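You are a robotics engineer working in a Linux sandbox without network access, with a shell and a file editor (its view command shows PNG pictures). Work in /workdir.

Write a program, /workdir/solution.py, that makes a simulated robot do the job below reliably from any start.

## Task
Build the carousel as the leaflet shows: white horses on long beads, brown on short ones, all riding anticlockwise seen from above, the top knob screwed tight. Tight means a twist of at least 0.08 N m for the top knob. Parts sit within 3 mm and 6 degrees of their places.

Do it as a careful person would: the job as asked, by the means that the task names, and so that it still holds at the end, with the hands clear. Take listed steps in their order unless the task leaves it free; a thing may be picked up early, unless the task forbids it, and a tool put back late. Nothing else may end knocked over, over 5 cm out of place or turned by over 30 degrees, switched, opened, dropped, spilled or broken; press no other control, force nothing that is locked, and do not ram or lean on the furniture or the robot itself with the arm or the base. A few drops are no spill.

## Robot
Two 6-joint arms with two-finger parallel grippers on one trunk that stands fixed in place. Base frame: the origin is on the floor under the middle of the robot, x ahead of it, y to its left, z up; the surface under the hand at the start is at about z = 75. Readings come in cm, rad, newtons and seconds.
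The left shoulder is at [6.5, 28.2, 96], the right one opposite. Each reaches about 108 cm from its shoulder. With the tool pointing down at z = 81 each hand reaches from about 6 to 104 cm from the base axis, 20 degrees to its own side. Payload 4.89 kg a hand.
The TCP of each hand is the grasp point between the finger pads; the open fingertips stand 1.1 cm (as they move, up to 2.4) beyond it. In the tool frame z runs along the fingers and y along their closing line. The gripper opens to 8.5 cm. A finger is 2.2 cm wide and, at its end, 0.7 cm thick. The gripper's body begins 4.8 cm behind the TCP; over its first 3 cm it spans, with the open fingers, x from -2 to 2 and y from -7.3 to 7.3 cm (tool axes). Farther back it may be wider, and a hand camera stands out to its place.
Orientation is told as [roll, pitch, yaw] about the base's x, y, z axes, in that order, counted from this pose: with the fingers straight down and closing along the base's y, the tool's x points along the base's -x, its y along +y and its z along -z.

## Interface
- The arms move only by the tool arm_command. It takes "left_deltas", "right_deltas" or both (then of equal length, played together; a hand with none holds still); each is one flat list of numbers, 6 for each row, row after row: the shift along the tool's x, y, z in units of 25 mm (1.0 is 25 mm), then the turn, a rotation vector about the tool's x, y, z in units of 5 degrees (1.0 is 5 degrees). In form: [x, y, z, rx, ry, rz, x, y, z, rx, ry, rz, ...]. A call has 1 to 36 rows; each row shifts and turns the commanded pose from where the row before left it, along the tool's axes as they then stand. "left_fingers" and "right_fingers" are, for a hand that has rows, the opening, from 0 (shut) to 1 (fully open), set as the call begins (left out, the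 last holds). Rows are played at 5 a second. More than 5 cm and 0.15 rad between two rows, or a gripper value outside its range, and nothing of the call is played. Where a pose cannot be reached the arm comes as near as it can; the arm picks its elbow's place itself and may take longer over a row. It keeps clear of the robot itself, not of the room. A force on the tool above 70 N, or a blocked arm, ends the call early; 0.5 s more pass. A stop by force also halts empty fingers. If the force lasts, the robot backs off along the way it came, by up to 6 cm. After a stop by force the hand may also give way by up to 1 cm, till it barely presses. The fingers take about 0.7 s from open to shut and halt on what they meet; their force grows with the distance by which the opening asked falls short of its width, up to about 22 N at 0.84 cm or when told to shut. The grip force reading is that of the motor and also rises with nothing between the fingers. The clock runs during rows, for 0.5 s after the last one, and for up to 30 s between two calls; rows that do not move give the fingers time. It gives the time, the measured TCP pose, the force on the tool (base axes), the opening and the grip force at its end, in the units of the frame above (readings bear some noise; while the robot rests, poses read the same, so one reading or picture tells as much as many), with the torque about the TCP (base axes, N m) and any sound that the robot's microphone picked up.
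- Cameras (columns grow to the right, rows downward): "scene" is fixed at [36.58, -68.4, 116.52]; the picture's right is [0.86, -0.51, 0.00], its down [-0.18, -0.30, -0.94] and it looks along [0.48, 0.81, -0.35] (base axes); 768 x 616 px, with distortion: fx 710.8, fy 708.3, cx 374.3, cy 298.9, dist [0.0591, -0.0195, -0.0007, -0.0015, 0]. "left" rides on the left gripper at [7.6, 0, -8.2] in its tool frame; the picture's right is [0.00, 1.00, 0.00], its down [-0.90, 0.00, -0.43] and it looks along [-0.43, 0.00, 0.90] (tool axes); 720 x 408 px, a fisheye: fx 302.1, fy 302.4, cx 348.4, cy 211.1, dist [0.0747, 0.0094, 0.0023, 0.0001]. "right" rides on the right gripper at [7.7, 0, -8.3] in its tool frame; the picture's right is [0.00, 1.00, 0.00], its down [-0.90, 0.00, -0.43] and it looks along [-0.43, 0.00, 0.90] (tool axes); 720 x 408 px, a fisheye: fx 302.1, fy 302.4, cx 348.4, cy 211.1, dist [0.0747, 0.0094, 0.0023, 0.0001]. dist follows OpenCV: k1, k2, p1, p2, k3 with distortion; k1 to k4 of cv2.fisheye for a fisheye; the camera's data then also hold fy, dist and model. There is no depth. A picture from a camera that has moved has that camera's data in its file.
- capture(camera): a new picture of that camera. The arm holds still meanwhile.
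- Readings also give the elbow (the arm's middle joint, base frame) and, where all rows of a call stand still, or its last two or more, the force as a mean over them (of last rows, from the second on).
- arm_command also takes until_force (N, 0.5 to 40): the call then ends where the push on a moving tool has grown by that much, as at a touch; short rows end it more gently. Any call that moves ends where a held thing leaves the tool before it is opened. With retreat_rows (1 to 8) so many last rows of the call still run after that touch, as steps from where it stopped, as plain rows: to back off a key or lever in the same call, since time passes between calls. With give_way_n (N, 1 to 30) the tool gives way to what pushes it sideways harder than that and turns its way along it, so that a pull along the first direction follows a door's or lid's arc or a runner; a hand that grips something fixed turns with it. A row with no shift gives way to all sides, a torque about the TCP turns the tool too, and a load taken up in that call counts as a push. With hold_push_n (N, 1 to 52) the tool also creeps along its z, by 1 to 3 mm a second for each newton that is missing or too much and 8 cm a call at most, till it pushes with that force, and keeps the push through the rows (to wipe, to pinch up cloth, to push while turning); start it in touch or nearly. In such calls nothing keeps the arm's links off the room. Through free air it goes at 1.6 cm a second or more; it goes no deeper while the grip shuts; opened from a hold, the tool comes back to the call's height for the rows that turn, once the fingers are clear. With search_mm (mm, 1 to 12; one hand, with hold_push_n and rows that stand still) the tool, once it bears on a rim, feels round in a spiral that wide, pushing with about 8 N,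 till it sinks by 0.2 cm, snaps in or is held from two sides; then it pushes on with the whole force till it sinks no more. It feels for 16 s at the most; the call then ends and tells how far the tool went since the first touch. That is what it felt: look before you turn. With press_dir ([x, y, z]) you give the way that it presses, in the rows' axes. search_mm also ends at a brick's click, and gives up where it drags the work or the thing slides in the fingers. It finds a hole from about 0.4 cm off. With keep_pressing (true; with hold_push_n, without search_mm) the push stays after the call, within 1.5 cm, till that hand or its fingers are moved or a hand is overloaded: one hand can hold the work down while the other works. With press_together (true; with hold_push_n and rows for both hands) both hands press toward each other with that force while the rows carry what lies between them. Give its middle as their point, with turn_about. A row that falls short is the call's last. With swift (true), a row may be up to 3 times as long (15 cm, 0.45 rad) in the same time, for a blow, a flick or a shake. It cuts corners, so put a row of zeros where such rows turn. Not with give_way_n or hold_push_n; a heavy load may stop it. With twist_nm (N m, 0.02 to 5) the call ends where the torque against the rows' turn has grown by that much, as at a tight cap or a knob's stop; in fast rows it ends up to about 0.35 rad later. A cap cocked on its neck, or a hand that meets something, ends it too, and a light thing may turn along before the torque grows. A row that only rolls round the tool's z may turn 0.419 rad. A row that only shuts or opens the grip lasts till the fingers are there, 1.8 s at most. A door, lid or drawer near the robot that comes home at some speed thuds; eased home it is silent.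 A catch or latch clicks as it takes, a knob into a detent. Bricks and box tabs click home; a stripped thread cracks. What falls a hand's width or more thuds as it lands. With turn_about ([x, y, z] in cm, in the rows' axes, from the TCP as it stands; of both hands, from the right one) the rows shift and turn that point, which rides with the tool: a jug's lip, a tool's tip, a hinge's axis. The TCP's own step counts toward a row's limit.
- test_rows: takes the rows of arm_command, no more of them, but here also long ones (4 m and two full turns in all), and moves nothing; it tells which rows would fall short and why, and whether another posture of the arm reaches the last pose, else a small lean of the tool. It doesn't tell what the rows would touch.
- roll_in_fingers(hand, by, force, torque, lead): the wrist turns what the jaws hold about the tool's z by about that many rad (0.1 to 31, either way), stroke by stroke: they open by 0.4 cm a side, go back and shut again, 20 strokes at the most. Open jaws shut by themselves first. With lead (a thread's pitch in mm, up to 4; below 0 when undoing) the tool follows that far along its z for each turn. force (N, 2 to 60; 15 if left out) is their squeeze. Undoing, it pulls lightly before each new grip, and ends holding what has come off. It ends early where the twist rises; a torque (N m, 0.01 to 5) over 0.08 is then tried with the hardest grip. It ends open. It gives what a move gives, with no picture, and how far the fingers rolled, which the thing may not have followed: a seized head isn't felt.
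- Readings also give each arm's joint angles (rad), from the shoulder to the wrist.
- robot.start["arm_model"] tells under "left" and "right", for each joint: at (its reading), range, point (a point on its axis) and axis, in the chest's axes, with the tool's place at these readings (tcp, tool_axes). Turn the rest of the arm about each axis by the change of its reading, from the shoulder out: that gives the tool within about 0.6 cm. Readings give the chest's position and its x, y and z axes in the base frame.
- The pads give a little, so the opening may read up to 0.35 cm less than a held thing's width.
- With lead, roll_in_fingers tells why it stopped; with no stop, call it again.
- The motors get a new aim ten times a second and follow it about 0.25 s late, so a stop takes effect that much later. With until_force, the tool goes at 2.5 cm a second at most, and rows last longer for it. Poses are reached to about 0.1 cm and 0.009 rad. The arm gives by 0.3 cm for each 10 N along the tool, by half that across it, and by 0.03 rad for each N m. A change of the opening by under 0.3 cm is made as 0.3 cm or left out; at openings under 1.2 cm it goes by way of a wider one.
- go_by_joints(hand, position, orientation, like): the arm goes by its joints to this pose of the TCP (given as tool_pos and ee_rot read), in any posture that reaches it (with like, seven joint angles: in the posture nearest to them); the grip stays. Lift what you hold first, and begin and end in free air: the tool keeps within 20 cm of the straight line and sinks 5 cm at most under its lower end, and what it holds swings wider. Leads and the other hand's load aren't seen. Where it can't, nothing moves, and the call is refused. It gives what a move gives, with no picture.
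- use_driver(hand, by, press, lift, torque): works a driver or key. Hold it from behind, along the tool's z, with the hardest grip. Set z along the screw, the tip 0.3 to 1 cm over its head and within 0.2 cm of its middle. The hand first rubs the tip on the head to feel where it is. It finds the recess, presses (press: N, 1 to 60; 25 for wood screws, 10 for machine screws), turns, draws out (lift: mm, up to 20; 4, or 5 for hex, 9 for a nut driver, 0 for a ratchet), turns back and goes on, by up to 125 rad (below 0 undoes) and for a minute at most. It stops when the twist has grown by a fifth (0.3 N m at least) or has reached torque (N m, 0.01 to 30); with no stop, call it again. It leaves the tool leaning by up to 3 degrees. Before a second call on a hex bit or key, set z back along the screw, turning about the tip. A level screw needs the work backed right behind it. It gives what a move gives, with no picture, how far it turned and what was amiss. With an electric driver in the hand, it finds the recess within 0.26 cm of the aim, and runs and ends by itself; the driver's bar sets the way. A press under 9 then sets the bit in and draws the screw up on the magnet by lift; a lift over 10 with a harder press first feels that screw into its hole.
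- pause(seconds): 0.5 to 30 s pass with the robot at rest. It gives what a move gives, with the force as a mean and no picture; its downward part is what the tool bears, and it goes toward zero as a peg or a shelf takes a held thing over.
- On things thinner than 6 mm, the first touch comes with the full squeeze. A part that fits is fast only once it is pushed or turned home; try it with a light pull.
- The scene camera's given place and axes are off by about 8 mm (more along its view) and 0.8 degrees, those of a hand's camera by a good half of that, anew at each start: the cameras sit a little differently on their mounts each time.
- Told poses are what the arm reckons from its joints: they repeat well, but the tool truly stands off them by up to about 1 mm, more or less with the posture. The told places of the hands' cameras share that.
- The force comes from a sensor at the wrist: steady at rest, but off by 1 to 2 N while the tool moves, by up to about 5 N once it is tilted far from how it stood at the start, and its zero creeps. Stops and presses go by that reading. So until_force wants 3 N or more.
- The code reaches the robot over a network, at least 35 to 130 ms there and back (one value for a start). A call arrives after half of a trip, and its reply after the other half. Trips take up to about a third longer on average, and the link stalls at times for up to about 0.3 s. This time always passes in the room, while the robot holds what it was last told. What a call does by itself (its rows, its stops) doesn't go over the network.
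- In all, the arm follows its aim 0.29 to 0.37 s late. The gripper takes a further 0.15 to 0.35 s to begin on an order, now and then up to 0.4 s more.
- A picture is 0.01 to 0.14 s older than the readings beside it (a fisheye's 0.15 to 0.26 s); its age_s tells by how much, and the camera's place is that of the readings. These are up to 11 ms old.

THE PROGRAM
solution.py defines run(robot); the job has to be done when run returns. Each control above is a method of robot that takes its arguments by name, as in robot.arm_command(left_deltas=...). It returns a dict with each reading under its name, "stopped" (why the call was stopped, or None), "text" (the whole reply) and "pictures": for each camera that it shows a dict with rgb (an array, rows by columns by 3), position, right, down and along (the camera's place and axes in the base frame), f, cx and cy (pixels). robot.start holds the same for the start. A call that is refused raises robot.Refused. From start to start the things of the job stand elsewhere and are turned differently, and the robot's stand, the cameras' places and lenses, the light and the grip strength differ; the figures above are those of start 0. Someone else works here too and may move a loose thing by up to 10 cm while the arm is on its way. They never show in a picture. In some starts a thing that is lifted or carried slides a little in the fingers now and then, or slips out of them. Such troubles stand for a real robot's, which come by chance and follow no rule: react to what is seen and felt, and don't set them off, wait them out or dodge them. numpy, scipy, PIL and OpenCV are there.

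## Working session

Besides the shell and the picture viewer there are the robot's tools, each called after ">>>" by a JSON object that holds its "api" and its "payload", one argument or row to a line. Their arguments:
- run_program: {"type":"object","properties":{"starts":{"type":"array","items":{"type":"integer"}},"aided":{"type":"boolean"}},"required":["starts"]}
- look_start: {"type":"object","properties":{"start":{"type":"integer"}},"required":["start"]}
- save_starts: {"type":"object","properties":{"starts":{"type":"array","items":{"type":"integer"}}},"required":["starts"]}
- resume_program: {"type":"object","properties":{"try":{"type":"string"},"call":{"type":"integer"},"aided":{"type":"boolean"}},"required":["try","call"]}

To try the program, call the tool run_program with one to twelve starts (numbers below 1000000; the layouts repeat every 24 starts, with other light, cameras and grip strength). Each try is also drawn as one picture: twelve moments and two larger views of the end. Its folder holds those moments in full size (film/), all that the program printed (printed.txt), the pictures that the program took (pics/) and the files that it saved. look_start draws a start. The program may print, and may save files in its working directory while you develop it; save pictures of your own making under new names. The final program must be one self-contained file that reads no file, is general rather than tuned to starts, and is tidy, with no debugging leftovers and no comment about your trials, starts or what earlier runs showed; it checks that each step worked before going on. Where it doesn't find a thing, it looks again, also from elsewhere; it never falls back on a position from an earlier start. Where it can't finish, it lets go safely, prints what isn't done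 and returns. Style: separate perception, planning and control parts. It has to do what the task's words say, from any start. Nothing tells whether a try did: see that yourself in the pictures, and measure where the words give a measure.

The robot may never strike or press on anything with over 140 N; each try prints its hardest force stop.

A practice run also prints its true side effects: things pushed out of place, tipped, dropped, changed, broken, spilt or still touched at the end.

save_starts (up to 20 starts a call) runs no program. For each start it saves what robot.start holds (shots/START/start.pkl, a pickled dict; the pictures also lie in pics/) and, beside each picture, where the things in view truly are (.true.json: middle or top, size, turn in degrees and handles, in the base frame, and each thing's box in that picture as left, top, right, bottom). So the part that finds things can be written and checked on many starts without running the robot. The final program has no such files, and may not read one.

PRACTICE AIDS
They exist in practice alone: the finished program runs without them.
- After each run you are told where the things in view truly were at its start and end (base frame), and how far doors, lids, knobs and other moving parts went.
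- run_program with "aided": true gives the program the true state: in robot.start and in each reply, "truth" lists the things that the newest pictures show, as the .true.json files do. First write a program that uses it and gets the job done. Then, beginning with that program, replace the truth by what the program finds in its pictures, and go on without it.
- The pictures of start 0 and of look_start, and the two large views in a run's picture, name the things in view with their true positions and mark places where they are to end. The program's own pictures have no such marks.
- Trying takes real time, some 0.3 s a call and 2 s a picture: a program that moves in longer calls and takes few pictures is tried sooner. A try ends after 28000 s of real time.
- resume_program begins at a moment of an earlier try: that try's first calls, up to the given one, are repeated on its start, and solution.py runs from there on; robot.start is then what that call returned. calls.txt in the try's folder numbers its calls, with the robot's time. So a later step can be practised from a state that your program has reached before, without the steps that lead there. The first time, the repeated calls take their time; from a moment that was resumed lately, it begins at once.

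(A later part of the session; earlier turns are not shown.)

```bash
cd /workdir && cat src/40_find.py src/45_close.py
```

```text
# =============================================================================
# PERCEPTION: finding parts anywhere on the table
# =============================================================================

HULL_CELL = 0.3
HULL_HEIGHTS = np.array([0.25, 0.6, 0.95, 1.3, 1.8, 2.3, 2.8, 3.3, 3.9, 4.5, 5.1])
TABLE_AREA = (np.array([-27.0, -50.0]), np.array([21.0, 50.0]))
BASE_AREA = (np.array([-20.0, -28.0]), np.array([20.0, 28.0]))
ON_GROUND = np.array([0.3, 0.3, 0.02, 0.005, 0.005, 0.08])
PROPPED = np.array([0.35, 0.35, 0.25, 0.1, 0.1, 0.12])


class Hull:
    """A grid of cells over the ground, and how far the views agree that each has a colour."""

    def __init__(self, world, views, area):
        spans = [np.arange(low, high, HULL_CELL) for low, high in zip(*area)]
        self.ground = apply(world.board, np.stack(np.meshgrid(*spans, [0.0], indexing="ij"), -1)[:, :, 0])
        self.ground[..., 2] = world.ground(self.ground)
        leaflet = world.of(LEAFLET, loose=False)[0]
        self.open = leaflet.distance(self.ground) > 0.3
        cells = self.ground + HULL_HEIGHTS[:, None, None, None] * UP
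        self.views, self.lookups = views, [view.lookup(cells) for view in views]
        self.witnesses = np.sum([seen for _, seen in self.lookups], 0, np.float32) + 0.6

    def candidates(self, kind, count):
        """For the places where the part's shape fills its colour best: a score and the likeliest poses."""
        full = (sum(view.shade(kind.colour).ravel()[index] * seen for view, (index, seen) in zip(self.views, self.lookups))
                / self.witnesses) ** 2
        span = np.arange(-int(kind.radius / HULL_CELL) - 3, int(kind.radius / HULL_CELL) + 4) * HULL_CELL
        cells = np.stack(np.meshgrid(HULL_HEIGHTS, span, span, indexing="ij"), -1)[..., [1, 2, 0]]
        poses, scores = kind.resting(np.radians(15)), []
        for pose in poses:
            local = apply(inverse(pose), cells)
            depth = np.min([solid.distance(local) for solid in kind.solids if solid.colour == kind.colour], 0)
            inside, shell = depth < 0.03, (depth > 0.4) & (depth < 0.9)
            kernel = (inside / inside.sum() - shell / shell.sum()).astype(np.float32)
            scores.append(sum(cv2.filter2D(layer, -1, k, borderType=cv2.BORDER_CONSTANT) for layer, k in zip(full, kernel) if k.any()))
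        scores = np.array(scores)
        best, found = scores.max(0) * self.open, []
        for _ in range(count):
            i, j = np.unravel_index(best.argmax(), best.shape)
            if best[i, j] < 0.04:
                break
            near = np.s_[max(0, i - 4):i + 5, max(0, j - 4):j + 5]
            local = scores[:, near[0], near[1]].reshape(len(poses), -1)
            options = shifted(poses, self.ground[near].reshape(-1, 3)[local.argmax(1)])[np.argsort(-local.max(1))]
            likely = options[:(local.max(1) > 0.7 * best[i, j]).sum()]
            standing = options[options[:, 2, 2] > 0.9][:1]
            found.append((best[i, j], np.concatenate([standing, likely]) if kind.radius < 2.5 else likely))
            best[np.linalg.norm(self.ground - self.ground[i, j], axis=2) < max(1.5, 0.6 * kind.radius)] = 0
        return found


def unlike(kind, poses, most):
    """The first few poses that differ clearly from one another."""
    kept = []
    for pose in poses:
        if len(kept) < most and all(kind.turn_between(pose, other) > (0.2 if kind is DECK else 0.6) for other in kept):
            kept.append(pose)
    return kept


def best_views(views, thing, count=5):
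    """The nearest views that have a thing in their clear part."""
    showing = [view for view in views if view.lookup(thing.middle[None])[1][0]]
    return sorted(showing, key=lambda view: np.linalg.norm(view.eye - thing.middle))[:count]


def levelled(world, thing):
    """The resting pose next to a thing's pose, or None if it is propped up."""
    poses = thing.kind.resting(np.pi / 2)
    down = poses[np.argmax(poses[:, 2, :3] @ thing.pose[2, :3])]
    rotation = thing.pose[:3, :3]
    top = down[2, :3] if thing.upright or not thing.kind.round else unit(thing.pose[2, :3] * (1, 1, 0))
    middle = thing.middle * (1, 1, 0) + UP * (world.ground(thing.middle[None])[0] + apply(down, [thing.kind.middle])[0, 2])
    if angle_between(rotation @ top, UP) > 0.04 + 0.2 / thing.kind.radius or abs(middle[2] - thing.middle[2]) > 0.35:
        return None
    rotation = swing_between(rotation @ top, UP) @ rotation
    return frame(middle - rotation @ thing.kind.middle, rotation)


def measure_loose(world, thing, views):
    """Fit a part that stands, lies or leans near its pose."""
    views = best_views(views, thing)
    result = fit(thing, views, world.things, frame(thing.middle), PROPPED)
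    level = levelled(world, Thing(thing.kind, result.pose))
    if level is not None:
        result = fit(Thing(thing.kind, level), views, [t for t in world.things if t is not thing], frame(thing.middle), ON_GROUND)
    return result


def is_taken(world, thing):
    """Whether other things already fill a good share of this one's place."""
    cells = np.stack(np.meshgrid(*np.linspace(thing.kind.low, thing.kind.high, 9).T), -1).reshape(-1, 3)
    cells = apply(thing.pose, cells[thing.kind.distance(cells) < 0.05])
    return (np.min([other.distance(cells) for other in world.things], 0) < -0.1).mean() > 0.12


def best_fit(fits, good):
    """The best of some fits, which are only worked out until a good one turns up."""
    best = None
    for result in fits:
        best = result if best is None or result.support > best.support + 0.02 else best
        if best.support > good:
            break
    return best


def find_parts(world, views):
    """Replace what the world knows of the loose parts by what the views show."""
    world.things = [thing for thing in world.things if not thing.loose]
    hull = Hull(world, views, TABLE_AREA)
    for kind in LOOSE_KINDS:
        lacking, doubtful = kind.count - len(world.of(kind, loose=False)), []
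        for score, poses in hull.candidates(kind, kind.count + 4) if lacking else ():
            things = [Thing(kind, pose) for pose in unlike(kind, poses, 6 if kind is DECK else 4)]
            if len(world.of(kind)) < lacking and not is_taken(world, things[0]):
                result = best_fit((measure_loose(world, thing, views) for thing in things), good=0.7)
                thing, trust = Thing(kind, result.pose), result.support * min(1.0, result.seen / 100)
                log("   cand", kind.name, round(float(score), 2), round(float(result.support), 2), result.seen, thing.middle, round(float(thing.pose[2, 2]), 2))  # DEV
                if trust > 0.62 and not is_taken(world, thing):
                    world.things.append(thing)
                elif trust > 0.38:
                    doubtful.append((trust + score, thing))
        for _, thing in sorted(doubtful, key=lambda entry: -entry[0]):
            if len(world.of(kind)) < lacking and not is_taken(world, thing):
                world.things.append(thing)


def find_board(views):
    """A world that holds the base and the board's fixtures, or None if the base isn't seen."""
    guess = World(frame((85.0, 0.0, BOARD_TOP)))
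    for _, poses in Hull(guess, views, BASE_AREA).candidates(BASE, 2):
        base = Thing(BASE, poses[0])
        result = fit(base, best_views(views, base, 8), [], base.pose, np.array([0.4, 0.4, 0, 0, 0, 0]))
        if result.support > 0.35:
            return World(result.pose)
    return None


def find_leaflet(world, views):
    """Move the world's leaflet to where the views show it."""
    leaflet = world.of(LEAFLET, loose=False)[0]
    views = sorted(views, key=lambda view: np.linalg.norm(view.eye - origin(leaflet.pose)))[:4]
    guesses = [leaflet.pose @ frame((0, y, 0)) for y in (0, -4, 4, -8, 8, -12, 12)]
    result = best_fit((fit(Thing(SHEET, pose), views, [], pose, np.array([1.2, 1.5, 0, 0, 0, 0.04])) for pose in guesses), good=0.85)
    log("leaflet", result, origin(result.pose), np.degrees(bearing(axis(result.pose, 0))))  # DEV
    if result.support > 0.35:
        leaflet.pose = result.pose
# =============================================================================
# PERCEPTION: close looks with the working hand's camera
# =============================================================================

TRUSTED = 0.33


def examine(world, thing, view):
    """A loose part's pose from close by, or None if it isn't where it was."""
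    others = [other for other in world.things if other is not thing]
    poses = [thing.pose]
    if thing.kind is SHORT_BEAD:
        foot = thing.middle * (1, 1, 0) + UP * world.ground(thing.middle[None])[0]
        poses = unlike(thing.kind, [thing.pose, *shifted(thing.kind.resting(np.pi / 4), foot)], 5)
    spread = ON_GROUND * (1, 1, 1, 1, 1, max(1.0, 5 / thing.kind.radius) if not thing.upright else 1)
    result = best_fit((fit(Thing(thing.kind, pose), [view], others, frame(thing.middle), spread) for pose in poses), good=0.7)
    log("   examine", thing.kind.name, result, Thing(thing.kind, result.pose).middle - thing.middle)  # DEV
    return result.pose if result.support > TRUSTED + 0.07 else None


def strayed(world, view, near):
    """The loose parts round a point that are in plain view but no longer at their places."""
    gone = []
    for thing in world.things:
        if thing.loose and 0.1 < np.linalg.norm(thing.middle - near) < 18 + thing.kind.radius:
            result = fit(thing, [view], world.things, frame(thing.middle), ON_GROUND)
            log("   near", thing.kind.name, result) if result.support < 0.45 else None  # DEV
            if result.seen > 25 and result.support < 0.22:
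                gone.append(thing)
    return gone


def measure_held(view, kind, pinch, in_hand):
    """A held part's pose in the tool's frame, or None if it isn't in the fingers."""
    thing = Thing(kind, view.tool @ in_hand)
    pivot = frame(apply(thing.pose, [pinch.centre])[0], view.tool[:3, :3])
    turn = np.clip(0.008 * kind.radius, 0.012, 0.035)
    steady = np.array([0.15, 0.08 if kind.round else 0.2, 0.15, turn, turn, turn])
    result = fit(thing, [view], [], pivot, steady)
    log("   held", kind.name, result, origin(inverse(thing.pose) @ result.pose), np.degrees(rotation_vector((inverse(thing.pose) @ result.pose)[:3, :3])))  # DEV
    if result.support < 0.62:
        slid = [Thing(kind, shifted(turned(thing.pose, origin(pivot), about(axis(pivot, 1), swing)), -drop * UP))
                for drop in (0.2, 0.9) for swing in (0, -0.2, 0.2, -0.4, 0.4)]
        other = best_fit((fit(trial, [view], [], pivot, np.array([0.3, 0.1, 0.3, 0.04, 0.1, 0.04])) for trial in slid), good=0.75)
        log("   slid?", other, origin(inverse(thing.pose) @ other.pose), np.degrees(rotation_vector((inverse(thing.pose) @ other.pose)[:3, :3])))  # DEV
        result = other if other.support > result.support + 0.12 else result
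    return inverse(view.tool) @ result.pose if result.support > TRUSTED - 0.08 else None


def measure_spindle(world, view):
    """The top of the spindle, or None. The world's carousel follows what is seen."""
    top = world.centre + SPINDLE_TOP * UP
    guide = (world.of(CANOPY, loose=False) or [world.base])[0]
    result = fit(guide, [view], world.things, frame(top), np.array([0.2, 0.2, 0.03, 0.005, 0.005, 0]))
    log("   spindle", result, apply(result.pose @ inverse(guide.pose), [top])[0])  # DEV
    if result.support < TRUSTED:
        return None
    seen = apply(result.pose @ inverse(guide.pose), [top])[0]
    world.move_carousel(seen - top)
    return seen


def measure_deck(world, view, doubt=0.05):
    """The deck's pose, or None. The world's carousel follows what is seen."""
    deck = world.deck
    result = fit(deck, [view], world.things, deck.pose, np.array([0.2, 0.2, 0.04, 0.006, 0.006, doubt]))
    log("   deck", result, origin(result.pose), np.degrees(bearing(axis(inverse(deck.pose) @ result.pose, 0))))  # DEV
    if result.support < TRUSTED:
        return None
    world.move_carousel(origin(result.pose) - origin(deck.pose), bearing(axis(inverse(deck.pose) @ result.pose, 0)))
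    return result.pose


def measure_pole(world, view, socket):
    """The top of a pole, which has some play in its socket, or None."""
    pole = Thing(POLE, world.seat(POLE, socket))
    others = [thing for thing in world.things if thing is not world.stacks[socket][0]]
    result = fit(pole, [view], others, frame(origin(pole.pose) + 0.7 * UP), np.array([0.04, 0.04, 0.02, 0.025, 0.025, 0]))
    log("   pole", result, apply(result.pose, [POLE.height * UP])[0], "lean", result.pose[:2, 2] * 10)  # DEV
    return apply(result.pose, [POLE.height * UP])[0] if result.support > TRUSTED - 0.08 else None


def measure_entry(world, view, kind, socket):
    """The point where a part is to meet the spindle, its socket or its pole, or None."""
    if socket is None:
        return measure_spindle(world, view)
    deck = measure_deck(world, view)
    if kind is POLE:
        return None if deck is None else apply(deck @ SOCKETS[socket], [SOCKET_TOP * UP])[0]
    return measure_pole(world, view, socket)


def measure_seated(world, view, thing):
    """The fit of a part that should be home."""
    turn = 0.1 if thing.kind.period else 0.0
    result = fit(thing, [view], world.things, frame(thing.middle), np.array([0.15, 0.15, 0.12, 0.02, 0.02, turn]))
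    log("   seated", thing.kind.name, result, origin(result.pose) - origin(thing.pose), np.degrees(rotation_vector(result.pose[:3, :3] @ thing.pose[:3, :3].T)))  # DEV
    return result


def find_deck_again(world, views):
    """Bring the world's carousel to the place and the turn that the views show."""
    deck = world.deck
    views, spread = best_views(views, deck), np.array([0.2, 0.2, 0.02, 0.003, 0.003, 0.08])
    trials = [Thing(DECK, turned(deck.pose, world.centre, about(UP, turn))) for turn in (0, 0.25, -0.25, 0.5, -0.5, 0.75)]
    others = [thing for thing in world.things if thing not in world.carousel]
    fits = [fit(trial, views, others, deck.pose, spread) for trial in trials]
    result = max(fits, key=lambda entry: entry.support + 0.03 * (entry is fits[0]))
    log("   deck again", [str(f) for f in fits], np.degrees(bearing(axis(inverse(deck.pose) @ result.pose, 0))))  # DEV
    if result.support > TRUSTED:
        world.move_carousel(origin(result.pose) - origin(deck.pose), wrap(bearing(axis(inverse(deck.pose) @ result.pose, 0)), np.pi / 2))
```

```bash
cd /workdir && cat src/50_planning.py
```

```text
# =============================================================================
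# PLANNING: clearance, grasps and routes
# =============================================================================

PAD_GAP, AMPLE, LIFT = 0.22, 1.5, 2.6
AZIMUTHS = np.radians(np.arange(-180, 180, 12))
TILTS = np.radians([-45, -38, -30, -15, 0, 15, 30, 38, 45, 50, 55, 60])


def load_balls(kind, in_hand):
    """Balls, in the tool's frame, that fill a held part."""
    step = 0.8 if kind.high[0] < 4 else 1.3
    spans = [np.linspace(low + 0.3, high - 0.3, 2 + int((high - low - 0.6) / step)) for low, high in zip(kind.low, kind.high)]
    grid = np.stack(np.meshgrid(*spans), -1).reshape(-1, 3)
    depth = kind.distance(grid)
    shell = grid[(depth < 0.1) & (depth > -step)]
    return np.c_[apply(in_hand, shell), np.full(len(shell), 0.45)]


def clearances(world, side, tools, balls, skip=()):
    """Room between the arm and the ground and each thing, (poses, things + 1); negative if out of reach."""
    joints, slack = joints_for(side, tools)
    things = [t for t in world.things if t not in skip]
    room = np.full((len(tools), len(things) + 1), AMPLE)
    room[slack <= 0] = -9.0
    able = np.nonzero(slack > 0)[0]
    if not len(able):
        return room
    points, radii = [apply(tools[able], balls[:, :3])], [balls[:, 3]]
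    for (start, end, radius), count in zip(arm_chain(side, joints[able])[1], (2, 10, 6, 5)):
        points.append(np.linspace(start, end, count, axis=1))
        radii.append(np.full(count, radius + 0.8))
    points, radii = np.concatenate(points, 1), np.concatenate(radii)
    beside, above = world.off_board(points), points[..., 2] - BOARD_TOP
    to_board = np.where((beside > 0) & (above > 0), np.hypot(beside, above), np.maximum(beside, above))
    room[able, 0] = (np.minimum(to_board, points[..., 2] - TABLE_TOP) - radii).min(1)
    reach = radii[:, None] + AMPLE
    poses, corners = np.array([t.pose for t in things]), np.array([(t.kind.low, t.kind.high) for t in things])
    middles, halves = apply(poses, corners).mean(1), (np.abs(poses[:, :3, :3]) * np.diff(corners, axis=1) / 2).sum(2)
    overlap = ((points.min(0) - reach < (middles + halves)[:, None]) & (points.max(0) + reach > (middles - halves)[:, None])).all(2)
    for index in np.nonzero(overlap.any(1))[0]:
        near = np.nonzero(overlap[index])[0]
        rows, cols = np.nonzero((np.abs(points[:, near] - middles[index]) < halves[index] + reach[near]).all(2))
        if len(rows):
            np.minimum.at(room[:, index + 1], able[rows], things[index].distance(points[rows, near[cols]]) - radii[near[cols]])
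    return room


def crowding(world, side, tools, balls, skip=(), sweep=np.zeros((1, 3))):
    """Cost of tool poses, each swept through some offsets: infinite if one touches a thing or is out of reach."""
    swept = shifted(tools[:, None], sweep)
    joints, slack = joints_for(side, swept)
    slack, live = slack.min(1), np.nonzero(slack.min(1) > 0)[0]
    strain = (0.6 * (joints[:, 0, 4] - np.pi / 2) ** 2 + 2 * np.maximum(0, 0.8 - joints[..., 2].min(1))
              + 0.05 * np.maximum(0, -SIDES[side] * tools[:, 1, 3] - 8))
    room = clearances(world, side, swept[live, 0], balls, skip)
    live, room = live[room.min(1) > 0], room[room.min(1) > 0]
    if len(live) and swept.shape[1] > 1:
        rest = clearances(world, side, swept[live, 1:].reshape(-1, 4, 4), balls, skip)
        room = np.minimum(room, rest.reshape(len(live), swept.shape[1] - 1, -1).min(1))
    cost = np.full(len(tools), np.inf)
    tight = np.where(room > 0, np.exp(-np.abs(room) / 0.35) - np.exp(-AMPLE / 0.35), np.inf)
    cost[live] = np.maximum(tight, 0).sum(1) + np.exp(-slack[live] / 0.04) + strain[live]
    return cost


def way_out(world, side, tool, opening):
    """For open fingers round a part: the cheapest straight way in and out, as cost and offset."""
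    along = axis(tool, 2)
    ways = 4.5 * unit(np.array([UP - along, -along, UP, 0.25 * UP - unit(along * (1, 1, 0))]))
    sweep = ways[:, None] * np.linspace(0, 1, 6)[:, None]
    costs = crowding(world, side, np.array([tool] * len(ways)), gripper_balls(opening), sweep=sweep) + 0.05 * np.arange(len(ways))
    return costs.min(), ways[costs.argmin()]


@dataclass
class Grasp:
    side: str
    pinch: Pinch
    tool: np.ndarray
    opening: float
    cost: float
    way: np.ndarray = None


def pinch_poses(world, thing, pinch):
    """Tool poses that take this pinch, with the pads clear of the ground now and once the part stands."""
    rotation, centre = thing.pose[:3, :3], apply(thing.pose, [pinch.centre])[0]
    if pinch.closing is None and thing.upright:
        lines = [about(UP, azimuth)[:, 1] for azimuth in AZIMUTHS]
    else:
        line = unit(np.cross(UP, rotation[:, 2])) if pinch.closing is None else rotation @ pinch.closing
        lines = [line, -line] if abs(line[2]) < 0.4 else []
    tools = []
    tip = fingertip(pinch.width)
    for line, tilt in itertools.product(lines, TILTS):
        level = tool_rotation(bearing(line) + np.pi / 2, tilt)
        aim = swing_between(level[:, 1], line * np.sign(line @ level[:, 1])) @ level
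        corners = centre + np.array([(x, 0, pinch.depth) for x in (-PAD_HALF, PAD_HALF)]) @ aim.T
        shift = np.zeros(3)
        if not thing.upright and aim[:, 2] @ rotation[:, 2] < -0.5:
            shift += rotation[:, 2] * max(0.0, 0.1 + pinch.floor - apply(inverse(thing.pose), corners)[:, 2].min())
        floor = world.ground(centre[None])[0] if not thing.upright else thing.pose[2, 3] + pinch.floor
        sag = abs(line[2]) * (pinch.width / 2 + 1.5)
        shift += UP * max(0.0, floor + PAD_GAP + sag - (corners + shift)[:, 2].min())
        tools.append(frame(centre + shift - (tip - pinch.depth) * aim[:, 2], aim))
    return np.array(tools).reshape(-1, 4, 4)


def find_grasps(world, thing, wanted):
    """The grasps with room for the open fingers, among those that wanted(tools in the part's frame, pinch) allows."""
    grasps = []
    for pinch in thing.kind.pinches:
        tools = pinch_poses(world, thing, pinch)
        tools = tools[wanted(inverse(thing.pose) @ tools, pinch)]
        for side, (spare, penalty) in itertools.product(SIDES, ((1.5, 0.0), (0.8, 1.0))):
            costs = crowding(world, side, tools, gripper_balls(pinch.width + spare)) + penalty + pinch.cost
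            grasps += [Grasp(side, pinch, tool, pinch.width + spare, cost) for tool, cost in zip(tools, costs) if cost < np.inf]
    return grasps


def close_on(thing, tips):
    """For pads whose ends are at these poses: the tool centred on the part, the width held, and the grip's flaws."""
    local = apply(inverse(tips) @ thing.pose, thing.kind.skin).astype(np.float32)
    between = (np.abs(local[..., 0]) < PAD_HALF) & (local[..., 2] < 0) & (local[..., 2] > -3.6)
    contacts = []
    for sign in (1, -1):
        outward = np.where(between, sign * local[..., 1], -9.0)
        touching = between & (outward > outward.max(1, keepdims=True) - 0.08)
        contacts.append((local * touching[..., None]).sum(1) / np.maximum(1, touching.sum(1))[:, None])
    contacts = np.array(contacts)
    span, centre = contacts[0] - contacts[1], contacts.mean(0)
    widths = np.clip(span[:, 1] + 0.05, 0.5, 8.0)
    hold = np.minimum(PAD_HALF - np.abs(contacts[..., 0]), -contacts[..., 2]).min(0)
    flaws = 6 * np.maximum(0, 0.55 - hold) + 12 * (span[:, 0] ** 2 + span[:, 2] ** 2) / widths ** 2 + 5 * np.maximum(0, widths - 6.8)
    tools = tips @ frame(centre * (0, 1, 0) - fingertip(widths)[:, None] * UP)
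    return tools, widths, apply(inverse(thing.pose) @ tips, centre[:, None])[:, 0], flaws


def search_grasps(world, thing, side):
    """Grasps of any make for a part in an awkward place, found by trial and refinement."""
    def tips_of(trials):
        lean = about(UP, trials[:, 0]) @ about((1, 0, 0), trials[:, 2])
        return frame(thing.middle + trials[:, 3:], lean @ tool_rotation(0.0, trials[:, 1]))

    scale = np.array([1.0, 0.6, 0.25, *[0.45 * thing.kind.radius] * 3])
    trials = RANDOM.normal(size=(30000, 6)) * scale * (9, 1, 1, 1, 1, 1)
    for blur in (0.25, 0.18, 0.12, 0.08, 0.05, 0.03, 0.0):
        tips = tips_of(trials)
        slack = joints_for(side, shifted(tips @ frame(-2 * UP), np.array([[0 * UP], [(LIFT + 1) * UP]])))[1].min(0)
        kept = np.nonzero((slack > 0.02) & (tips[:, 2, 3] > world.ground(origin(tips)) + 0.3))[0][:3000]
        tools, widths, centres, flaws = close_on(thing, tips[kept])
        costs, openings = np.full(len(kept), np.inf), np.round(2 * widths + 2.4) / 2
        for opening in np.unique(openings[flaws < 3]):
            rows = np.nonzero((openings == opening) & (flaws < 3))[0][:150]
            room = clearances(world, side, tools[rows], gripper_balls(min(opening, FULL_OPENING))).min(1)
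            costs[rows] = flaws[rows] + np.interp(room, (-9, 0.12, 0.5), (200, 2, 0)) + np.exp(-slack[kept[rows]] / 0.04)
        elite = np.argsort(costs)[:min(40, np.isfinite(costs).sum())]
        best = trials[kept[elite]]
        trials = np.concatenate([best] + [best + blur * scale * RANDOM.normal(size=best.shape) for _ in range(15)])
    grasps = [Grasp(side, Pinch(tuple(centres[i]), widths[i]), tools[i], openings[i], 1 + flaws[i]) for i in elite if flaws[i] < 1.5]
    for grasp in grasps:
        grasp.cost += crowding(world, side, grasp.tool[None], gripper_balls(grasp.opening))[0]
    return [grasp for grasp in grasps if grasp.cost < np.inf]


def price_grasp(world, thing, grasp):
    """Finds a grasp's way in, and adds to its cost what that way and the lift take."""
    if grasp.way is None:
        static = crowding(world, grasp.side, grasp.tool[None], gripper_balls(grasp.opening))[0]
        cost, grasp.way = way_out(world, grasp.side, grasp.tool, grasp.opening)
        lift = crowding(world, grasp.side, grasp.tool[None], gripper_balls(grasp.pinch.width), [thing],
                        np.linspace(0, LIFT + 1, 4)[:, None] * UP)[0]
        grasp.cost += max(cost, lift) - static
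    return grasp.cost


@dataclass
class Drop:
    """Where a held part goes: the tool's pose there, the height it comes down from, the way out."""
    tool: np.ndarray
    part: np.ndarray
    rise: float
    opening: float
    way: np.ndarray
    cost: float


def find_drops(world, side, thing, in_hand, width, seats, rise, prices=0.0):
    """The best few ways to lower a held part from rise above onto one of the seats, and to let go of it."""
    tools = seats @ inverse(in_hand)
    column = np.linspace(0, rise, 2 + int(rise / 1.2))[:, None] * UP
    costs = prices + crowding(world, side, tools, gripper_balls(width), [thing], column)
    drops, before = [], thing.pose
    for index in np.argsort(costs)[:8]:
        thing.pose = seats[index]
        for spare, penalty in ((1.4, 0.0), (0.7, 1.0)) if costs[index] < np.inf and len(drops) < 3 else ():
            cost, way = way_out(world, side, tools[index], width + spare)
            if cost < np.inf:
                drops.append(Drop(tools[index], seats[index], rise, width + spare, way, costs[index] + cost + penalty))
                break
    thing.pose = before
    return drops


def raised(side, tool, height, back):
    """The tool lifted to a height and drawn toward its shoulder, or None if the arm can't."""
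    inward = unit((SHOULDER * (1, SIDES[side], 1) - origin(tool)) * (1, 1, 0))
    goal = shifted(tool, UP * max(0.0, height - tool[2, 3]) + back * inward)
    return goal if joints_for(side, goal)[1] > 0 else None


def refined(start, poses, step=1.0):
    return np.concatenate([straight(a, b, step, 0.05) for a, b in zip([start, *poses], poses)])


def find_route(world, side, start, goal, balls, skip=()):
    """Poses from start to goal: direct if there is room, else up, across and down with a halt at the corners."""
    ends = clearances(world, side, np.array([start, goal]), balls, skip)

    def is_free(first, poses, margin):
        fine = refined(first, poses)
        gaps = np.linalg.norm(origin(fine)[:, None] - np.array([origin(start), origin(goal)]), axis=2)
        needed = np.minimum(margin, (np.minimum(ends, margin) - 0.15 + 0.03 * gaps[..., None]).min(1))
        return (clearances(world, side, fine, balls, skip) > np.maximum(needed, -1.0)).all()

    for margin in (1.2, 0.3):
        for height, back in [(0, 0)] + [(h, b) for b in (0, 8, 16, 26) for h in (88, 93, 98, 104, 111)]:
            legs = []
            for end in (start, goal):
                tops = [raised(side, end, height, b) for b in (0, back)]
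                ways = [straight(end, top, 2.5) for top in tops if top is not None]
                legs.append(next((way for way in ways if is_free(end, way, margin)), None))
            if legs[0] is None or legs[1] is None:
                continue
            across = swinging(side, legs[0][-1], legs[1][-1])
            if is_free(legs[0][-1], across, margin):
                up, down = (np.concatenate([leg, leg[-1:]]) if np.abs(leg[-1] - end).max() > 1e-6 else leg[:0]
                            for leg, end in zip(legs, (start, goal)))
                return np.concatenate([up, across, down[:-1][::-1], [goal]])
    return None
```

```bash
cd /workdir && cat src/55_steps.py src/60_control.py
```

```text
# =============================================================================
# PLANNING: which part to take, how, and where to bring it
# =============================================================================

HOVER, AWKWARD = 0.6, 2.5
WORK_BEARINGS = np.radians([135, 155, 180, 205, 225])
ASIDE, PARKED = ((58, 34, 108), 170, 0), ((53, 39, 108), -28, 28)
SURVEY = [((68, 22, 106), 170, 0), ((76, 24, 101), 80, 0), ((74, 28, 101), -22, 25), ((88, 24, 100), -25, 40), ((82, 7, 101), -38, 40)]


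@dataclass
class Plan:
    thing: Thing
    pose: np.ndarray        # of the part, with the end up that is to be on top
    grasp: Grasp
    turn: float = 0.0       # of the deck, to be made first

    @property
    def cost(self):
        return self.grasp.cost + (1.5 + 0.8 * abs(self.turn) if self.turn else 0.0)


def tilt_in(part_frame_tools):
    return np.degrees(np.arctan2(part_frame_tools[..., 2, 0], -part_frame_tools[..., 2, 2]))


def fit_for_mating(kind):
    """A filter for the grasps from which a part can be put on directly."""
    low, high = MATINGS[kind].tilts

    def wanted(tools, pinch):
        from_outside = kind.round or (pinch.closing[0] == 1) & (tools[:, 1, 2] > 0)
        return (tilt_in(tools) > low) & (tilt_in(tools) < high) & from_outside
    return wanted


def fit_for_standing(tools, pinch):
    return (tilt_in(tools) > -47) & (tilt_in(tools) < 62)


def ways_to_take(world, thing, wanted=None, shunned=()):
    """Pairs of a part's pose and a grasp; a lying part that is the same either way up has two poses."""
    flips = [0.0, np.pi] if thing.kind.reversible and not thing.upright else [0.0]
    ways = []
    for pose in turned(thing.pose, thing.middle, about(UP, flips)):
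        posed = Thing(thing.kind, pose)
        grasps = find_grasps(world, posed, wanted) if wanted else [g for side in SIDES for g in search_grasps(world, posed, side)]
        ways += [(pose, grasp) for grasp in grasps if not any(np.abs(grasp.tool - tool).max() < 0.3 for tool in shunned)]
    return ways


def seats_for(world, kind, socket):
    """All poses that a part may have when it is home, and how far above them it has to come in."""
    spins = frame(rotation=about(UP, AZIMUTHS if kind.round else np.zeros(1)))
    return world.seat(kind, socket) @ spins, MATINGS[kind].entry - MATINGS[kind].seat + HOVER


def spare_places(world, thing):
    """Poses on free parts of the board where a part can be stood, the height to come in at, and their prices."""
    spots = apply(world.board, np.stack(np.meshgrid(np.arange(-20.0, 8), np.arange(-36.0, 37), [0.0]), -1).reshape(-1, 3))
    room = np.min([other.distance(spots + lift * UP) for other in world.things if other is not thing for lift in (0.4, 2.5)], 0)
    costs = (0.5 * np.maximum(0, 7.5 - room) + 0.03 * np.abs(spots[:, 1] - thing.middle[1])
             + 0.04 * np.maximum(0, np.abs(spots[:, 1]) - 18) + 0.03 * np.abs(spots[:, 0] - 72))
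    costs[(room < thing.kind.high[0] + 0.8) | (np.linalg.norm(spots - world.centre, axis=1) < 9.5 + thing.kind.high[0])] = np.inf
    stances, seats, prices = frame(rotation=about(UP, AZIMUTHS[::2])), [], []
    if not thing.upright and not thing.kind.round:
        lying = thing.kind.resting(np.radians(24))
        stances = np.concatenate([stances, lying[lying[:, 2, 2] < 0.9]])
    for _ in range(8):
        index = costs.argmin()
        seats += list(shifted(stances, spots[index]))
        prices += [costs[index]] * len(stances)
        costs[np.linalg.norm(spots - spots[index], axis=1) < 6] = np.inf
    seats, prices = np.array(seats), np.array(prices)
    return seats, 2.0, prices + (0.0 if thing.kind.round else np.minimum(7.0, cost_to_retake(world, thing, seats)))


def cost_to_retake(world, thing, poses):
    """For a horse set down in these poses, the cost of the grasp that takes it on to its pole."""
    pinch, standing = thing.kind.pinches[0], Thing(thing.kind, frame(UP * BOARD_TOP))
    holds = inverse(standing.pose) @ pinch_poses(world, standing, pinch)
    hold = holds[fit_for_mating(thing.kind)(holds, pinch) & (np.round(tilt_in(holds)) == 50)][0]
    sweep = (poses[:, None, :3, :3] @ np.outer(np.linspace(0, 4.5, 3), unit(UP - axis(hold, 2)))[..., None])[..., 0]
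    costs = [crowding(world, side, poses @ hold, gripper_balls(pinch.width + 2), [thing], sweep) for side in SIDES]
    return np.where(poses[:, 2, 2] > 0.9, np.min(costs, 0), np.inf)


def joint_travel(side, a, b):
    return np.abs(joints_for(side, a)[0] - joints_for(side, b)[0]).max(-1)


def best_drop(side, tool, drops):
    """Of some drops the cheapest for an arm that comes from this pose, and its cost."""
    costs = [drop.cost + 0.15 * joint_travel(side, tool, drop.tool) for drop in drops]
    return drops[np.argmin(costs)], min(costs)


def best_plan(world, plans, destination):
    """The plan that makes taking a part and setting it on one of destination()'s seats cheapest, and its cost."""
    best, best_cost, least_drop, drops = None, np.inf, np.inf, {}
    for bound, plan in sorted(((plan.cost, plan) for plan in plans), key=lambda entry: entry[0]):
        if bound + min(least_drop, 2.0) > best_cost - 0.2:
            break
        grasp, in_hand = plan.grasp, inverse(plan.grasp.tool) @ plan.pose
        hold = np.round(in_hand[:3, 2:] if plan.thing.kind.round else in_hand[:3], 1)
        key = (plan.turn, grasp.side, id(grasp.pinch), *np.round(2 * hold[:, -1]), *hold[:, :-1].ravel())
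        if key not in drops:
            with world.turned_by(plan.turn):
                drops[key] = find_drops(world, grasp.side, plan.thing, in_hand, grasp.pinch.width, *destination())
        if drops[key]:
            drop_cost = best_drop(grasp.side, grasp.tool, drops[key])[1]
            least_drop = min(least_drop, drop_cost)
            if bound + drop_cost < best_cost and price_grasp(world, plan.thing, grasp) < np.inf and plan.cost + drop_cost < best_cost:
                best, best_cost = plan, plan.cost + drop_cost
    return best, best_cost


def turn_to_front(world, socket, heading=np.pi):
    return wrap(heading - bearing(axis(world.socket(socket), 0)))


def plan_mating(world, kind, socket, shunned=()):
    """A plan that takes a part of this kind straight to its seat, after a turn of the deck if need be; or None."""
    turns = [0.0]
    if socket is not None and any(world.stacks):
        turns = [0.0] * int(abs(turn_to_front(world, socket)) < 1.2) + list(turn_to_front(world, socket, WORK_BEARINGS))
    plans = [Plan(thing, pose, grasp, turn) for thing in world.of(kind)
             for pose, grasp in ways_to_take(world, thing, fit_for_mating(kind), shunned) for turn in turns]
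    return best_plan(world, plans, lambda: seats_for(world, kind, socket))[0]


def plan_staging(world, thing, shunned=()):
    """A plan that sets a part down on a free place, from where it is easy to take; or None."""
    places, options = spare_places(world, thing), []
    for wanted in (fit_for_standing, None):
        plans = [Plan(thing, pose, grasp) for pose, grasp in ways_to_take(world, thing, wanted, shunned)]
        options.append(best_plan(world, plans, lambda: places))
        if options[-1][0] and options[-1][0].cost < AWKWARD:
            break
    return min(options, key=lambda option: option[1])[0]


def ease_of_taking(world, thing):
    """The cost of a part's cheapest plain grasp."""
    cost = np.inf
    for grasp in sorted((grasp for _, grasp in ways_to_take(world, thing, fit_for_standing)), key=lambda grasp: grasp.cost):
        if grasp.cost < cost - 0.2:
            cost = min(cost, price_grasp(world, thing, grasp))
    return cost


def plan_clearing(world, shunned=()):
    """A plan that moves a part which is where the deck will turn, or which the carousel will cut off; or None."""
    outline = Thing(OUTLINE, world.base.pose, loose=False)
    for thing in [t for t in world.things if t.loose and t.kind not in (POLE, DECK, CANOPY)]:
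        under = outline.distance(apply(thing.pose, thing.kind.skin)).min() < 0.3
        if under or thing.middle[0] > world.centre[0] and np.linalg.norm(thing.middle - world.centre) < 24:
            world.things.append(outline)
            later = np.inf if under else ease_of_taking(world, thing)
            world.things.remove(outline)
            plan = plan_staging(world, thing, shunned) if later > AWKWARD else None
            if plan and plan.cost < later - 0.5:
                return plan
    return None


def neighbours(world, things):
    """The small loose parts that stand round these things, nearest first."""
    gaps = {other: min(thing.distance(other.middle[None])[0] for thing in things) for other in world.things
            if other.loose and other not in things and other.kind not in (POLE, DECK, CANOPY)}
    return sorted((other for other in gaps if gaps[other] < 14), key=gaps.get)


@dataclass
class Drag:
    """A turn of the deck by the top of one of its poles."""
    socket: int
    grasp: Grasp
    angle: float
    follow: float           # the share of the turn that the hand, and with it the pole, makes too


def drag_poses(world, socket, tool, angles, follow):
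    twisted = turned(tool, origin(world.socket(socket)), about(UP, (follow - 1) * angles))
    return turned(twisted, world.centre, about(UP, angles))


def plan_drag(world, angle):
    """A drag that gives the deck as much of a turn as one grasp can, or None."""
    pinch = POLE.pinches[-1]
    opening = pinch.width + 1.5
    for share in (1.0, 0.5, 0.34, 0.2):
        steps, options = angle * share * np.linspace(0, 1, 7), []
        for (socket, stack), side, follow in itertools.product(enumerate(world.stacks), SIDES, (1.0, 0.5, 0.0)):
            if not stack or len(stack) == 3 and follow < 1:
                continue
            tools = pinch_poses(world, stack[0], pinch)
            tools = tools[np.isin(np.round(tilt_in(inverse(stack[0].pose) @ tools)), (30, 45))]
            arcs = drag_poses(world, socket, tools[:, None], steps, follow)
            joints, slack = joints_for(side, shifted(arcs[:, :, None], np.array([0 * UP, 4 * UP])))
            arcs = arcs[(slack.min((1, 2)) > 0.04) & (np.abs(np.diff(joints, axis=1)).max((1, 2, 3)) < 1.0)]
            costs = np.zeros(len(arcs))
            for index, step in enumerate(steps):
                with world.turned_by(step):
                    costs = np.maximum(costs, crowding(world, side, arcs[:, index], gripper_balls(opening)))
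            options += [(Drag(socket, Grasp(side, pinch, arc[0], opening, cost + 0.3 * len(stack)), steps[-1], follow), arc[-1])
                        for arc, cost in zip(arcs, costs) if cost < AWKWARD + 1 / share]
        for drag, end in sorted(options, key=lambda option: option[0].grasp.cost):
            cost, drag.grasp.way = way_out(world, drag.grasp.side, drag.grasp.tool, opening)
            with world.turned_by(drag.angle):
                if cost + way_out(world, drag.grasp.side, end, opening)[0] < np.inf:
                    return drag
    return None


def standoffs(hover, kind):
    """Tool poses back from the hover, from where the camera sees past the held part to its entry."""
    back = -unit(axis(hover, 0) * (1, 1, 0))
    reach = kind.high[1] + (3.6 if kind is POLE else 2.4)
    return shifted(hover, back * reach + np.outer((0.4, 2.0, 4.5, 8.0), UP))


def holding_upright(tool, in_hand, kind, seat):
    """The tool's pose next to this one that has the held part on the seat."""
    part = tool @ in_hand
    rotation = swing_between(axis(part, 2), axis(seat, 2)) @ part[:3, :3] if kind.round else seat[:3, :3]
    return frame(origin(seat), rotation) @ inverse(in_hand)


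def dither(tool, attempt):
    """Level offsets to try round an entry, first along the camera's line of sight."""
    ahead = about(UP, attempt * np.pi / 4) @ unit(axis(tool, 0) * (1, 1, 0))
    across = np.cross(UP, ahead)
    return (0.14 + 0.05 * attempt) * np.array([0 * ahead, ahead, -ahead, across, -across])


def station(side, position, azimuth, tilt):
    """A pose given for the left hand, with angles in degrees, as it is for either hand."""
    return frame(np.multiply(position, (1, SIDES[side], 1)), tool_rotation(SIDES[side] * np.radians(azimuth), np.radians(tilt)))


def survey_stations(side, vary):
    """Poses from which one hand's camera sees its half of the table; vary moves them about."""
    stations = []
    for position, azimuth, tilt in SURVEY:
        moved = station(side, position + RANDOM.uniform((-5, -4, 0), (0, 4, 3)), azimuth + RANDOM.uniform(-8, 8), tilt)
        stations.append(moved if vary and joints_for(side, moved)[1] > 0.03 else station(side, position, azimuth, tilt))
    return stations


def knob_tool(world, azimuth, height):
    return frame(world.centre * (1, 1, 0) + height * UP, tool_rotation(azimuth + np.pi, np.radians(-30)))


def plan_strokes(world, height):
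    """The arm with the widest easy swing round the knob, and the azimuths where a stroke begins and ends."""
    azimuths, options = np.radians(np.arange(80, -81, -5)), []
    for side in SIDES:
        tools = np.array([knob_tool(world, azimuth, height) for azimuth in azimuths])
        easy = joints_for(side, shifted(tools[:, None], np.array([0 * UP, 4 * UP])))[1].min(1) > 0.1
        runs, count = ndimage.label(easy)
        for run in range(1, count + 1):
            span = azimuths[runs == run]
            options.append((len(span), side, span[0], span[-1]))
    return max(options)[1:]
# =============================================================================
# CONTROL: one arm's moves
# =============================================================================

class Trouble(Exception):
    """A step did not go as planned."""


class Mislaid(Trouble):
    """Things on the table may no longer be where they were seen."""


@dataclass
class Load:
    thing: Thing
    pinch: Pinch
    in_hand: np.ndarray
    width: float


class Hand:
    """Drives one arm and keeps the pose that it was last told and what it holds."""

    def __init__(self, robot, side):
        self.robot, self.side, self.reading = robot, side, robot.start
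        self.aim, self.load, self.mount = self.pose, None, None

    def read(self, name):
        return np.array(self.reading[f"{self.side}_{name}"])

    @property
    def pose(self):
        return frame(self.read("tool_pos"), Rotation.from_euler("xyz", self.read("ee_rot")).as_matrix() @ TOOL_DOWN)

    @property
    def width(self):
        return float(self.read("grip_width"))

    def follow(self, poses, opening=None, **options):
        """Play the poses as rows; tells why the arm stopped early, or None."""
        poses = np.concatenate([[self.aim], poses])
        steps = inverse(poses[:-1]) @ poses[1:]
        rows = np.c_[origin(steps) / 2.5, np.degrees(rotation_vector(steps[:, :3, :3])) / 5]
        if opening is not None:
            options[f"{self.side}_fingers"] = float(np.clip(opening / FULL_OPENING, 0, 1))
        for first in range(0, len(rows), 36):
            self.reading = self.robot.arm_command(**{f"{self.side}_deltas": rows[first:first + 36].ravel().tolist()}, **options)
            if self.reading["stopped"]:
                break
        short = np.linalg.norm(origin(self.pose) - origin(poses[-1])) > 0.7
        show(self, poses, options)  # DEV
        self.aim = self.pose if self.reading["stopped"] or short or "hold_push_n" in options else poses[-1]
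        stopped = self.reading["stopped"] or ("fell short" if short else None)
        if self.load:
            self.feel_load(doubtful=stopped and "until_force" not in options)
        return stopped

    def feel_load(self, doubtful):
        """Keep the held part's pose up to date, and notice when it is gone."""
        load, self.load = self.load, None
        if doubtful or self.width < load.width - 0.35:
            self.set_opening(0)
            if self.width < 0.35:
                raise Mislaid(f"the {load.thing.kind.name} slipped out of the fingers")
        load.thing.pose, load.width, self.load = self.pose @ load.in_hand, self.width, load

    def move(self, goal, step=2.0, **options):
        return self.follow(straight(self.aim, goal, step), **options)

    def shift(self, offset, step=2.0, **options):
        return self.move(shifted(self.aim, offset), step, **options)

    def trim(self, goal, point=(0, 0, 0), within=0.04):
        """Take out the arm's tracking error at a point that rides with the tool."""
        for _ in range(3):
            error = (apply(goal, [point]) - apply(self.pose, [point]))[0]
            if np.linalg.norm(error * (1, 1, 0.5)) < within:
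                break
            self.shift(error)

    def lower(self, goal, force=5):
        """Go down to a pose and a little beyond it, slowly at the end, till something pushes back."""
        near = shifted(goal, UP * min(0.5, self.aim[2, 3] - goal[2, 3]))
        self.follow(np.concatenate([straight(self.aim, near, 0.5), straight(near, shifted(goal, -0.2 * UP), 0.12)]), until_force=force)

    def set_opening(self, opening):
        self.follow([self.aim], opening)

    def pinch(self, width):
        """Shut the fingers; tells whether they hold something of this width."""
        self.set_opening(0)
        return abs(self.width - width + 0.05) < 0.4 + 0.04 * width

    def release(self, opening):
        self.load = None
        self.set_opening(opening)

    def rest(self):
        self.reading = self.robot.pause(seconds=0.5)

    def look(self):
        self.rest()
        picture = self.robot.capture(camera=self.side)["pictures"][self.side]
        keep(self, picture)  # DEV
        return View(picture, self.pose, self.width, np.eye(4) if self.mount is None else self.mount)
```

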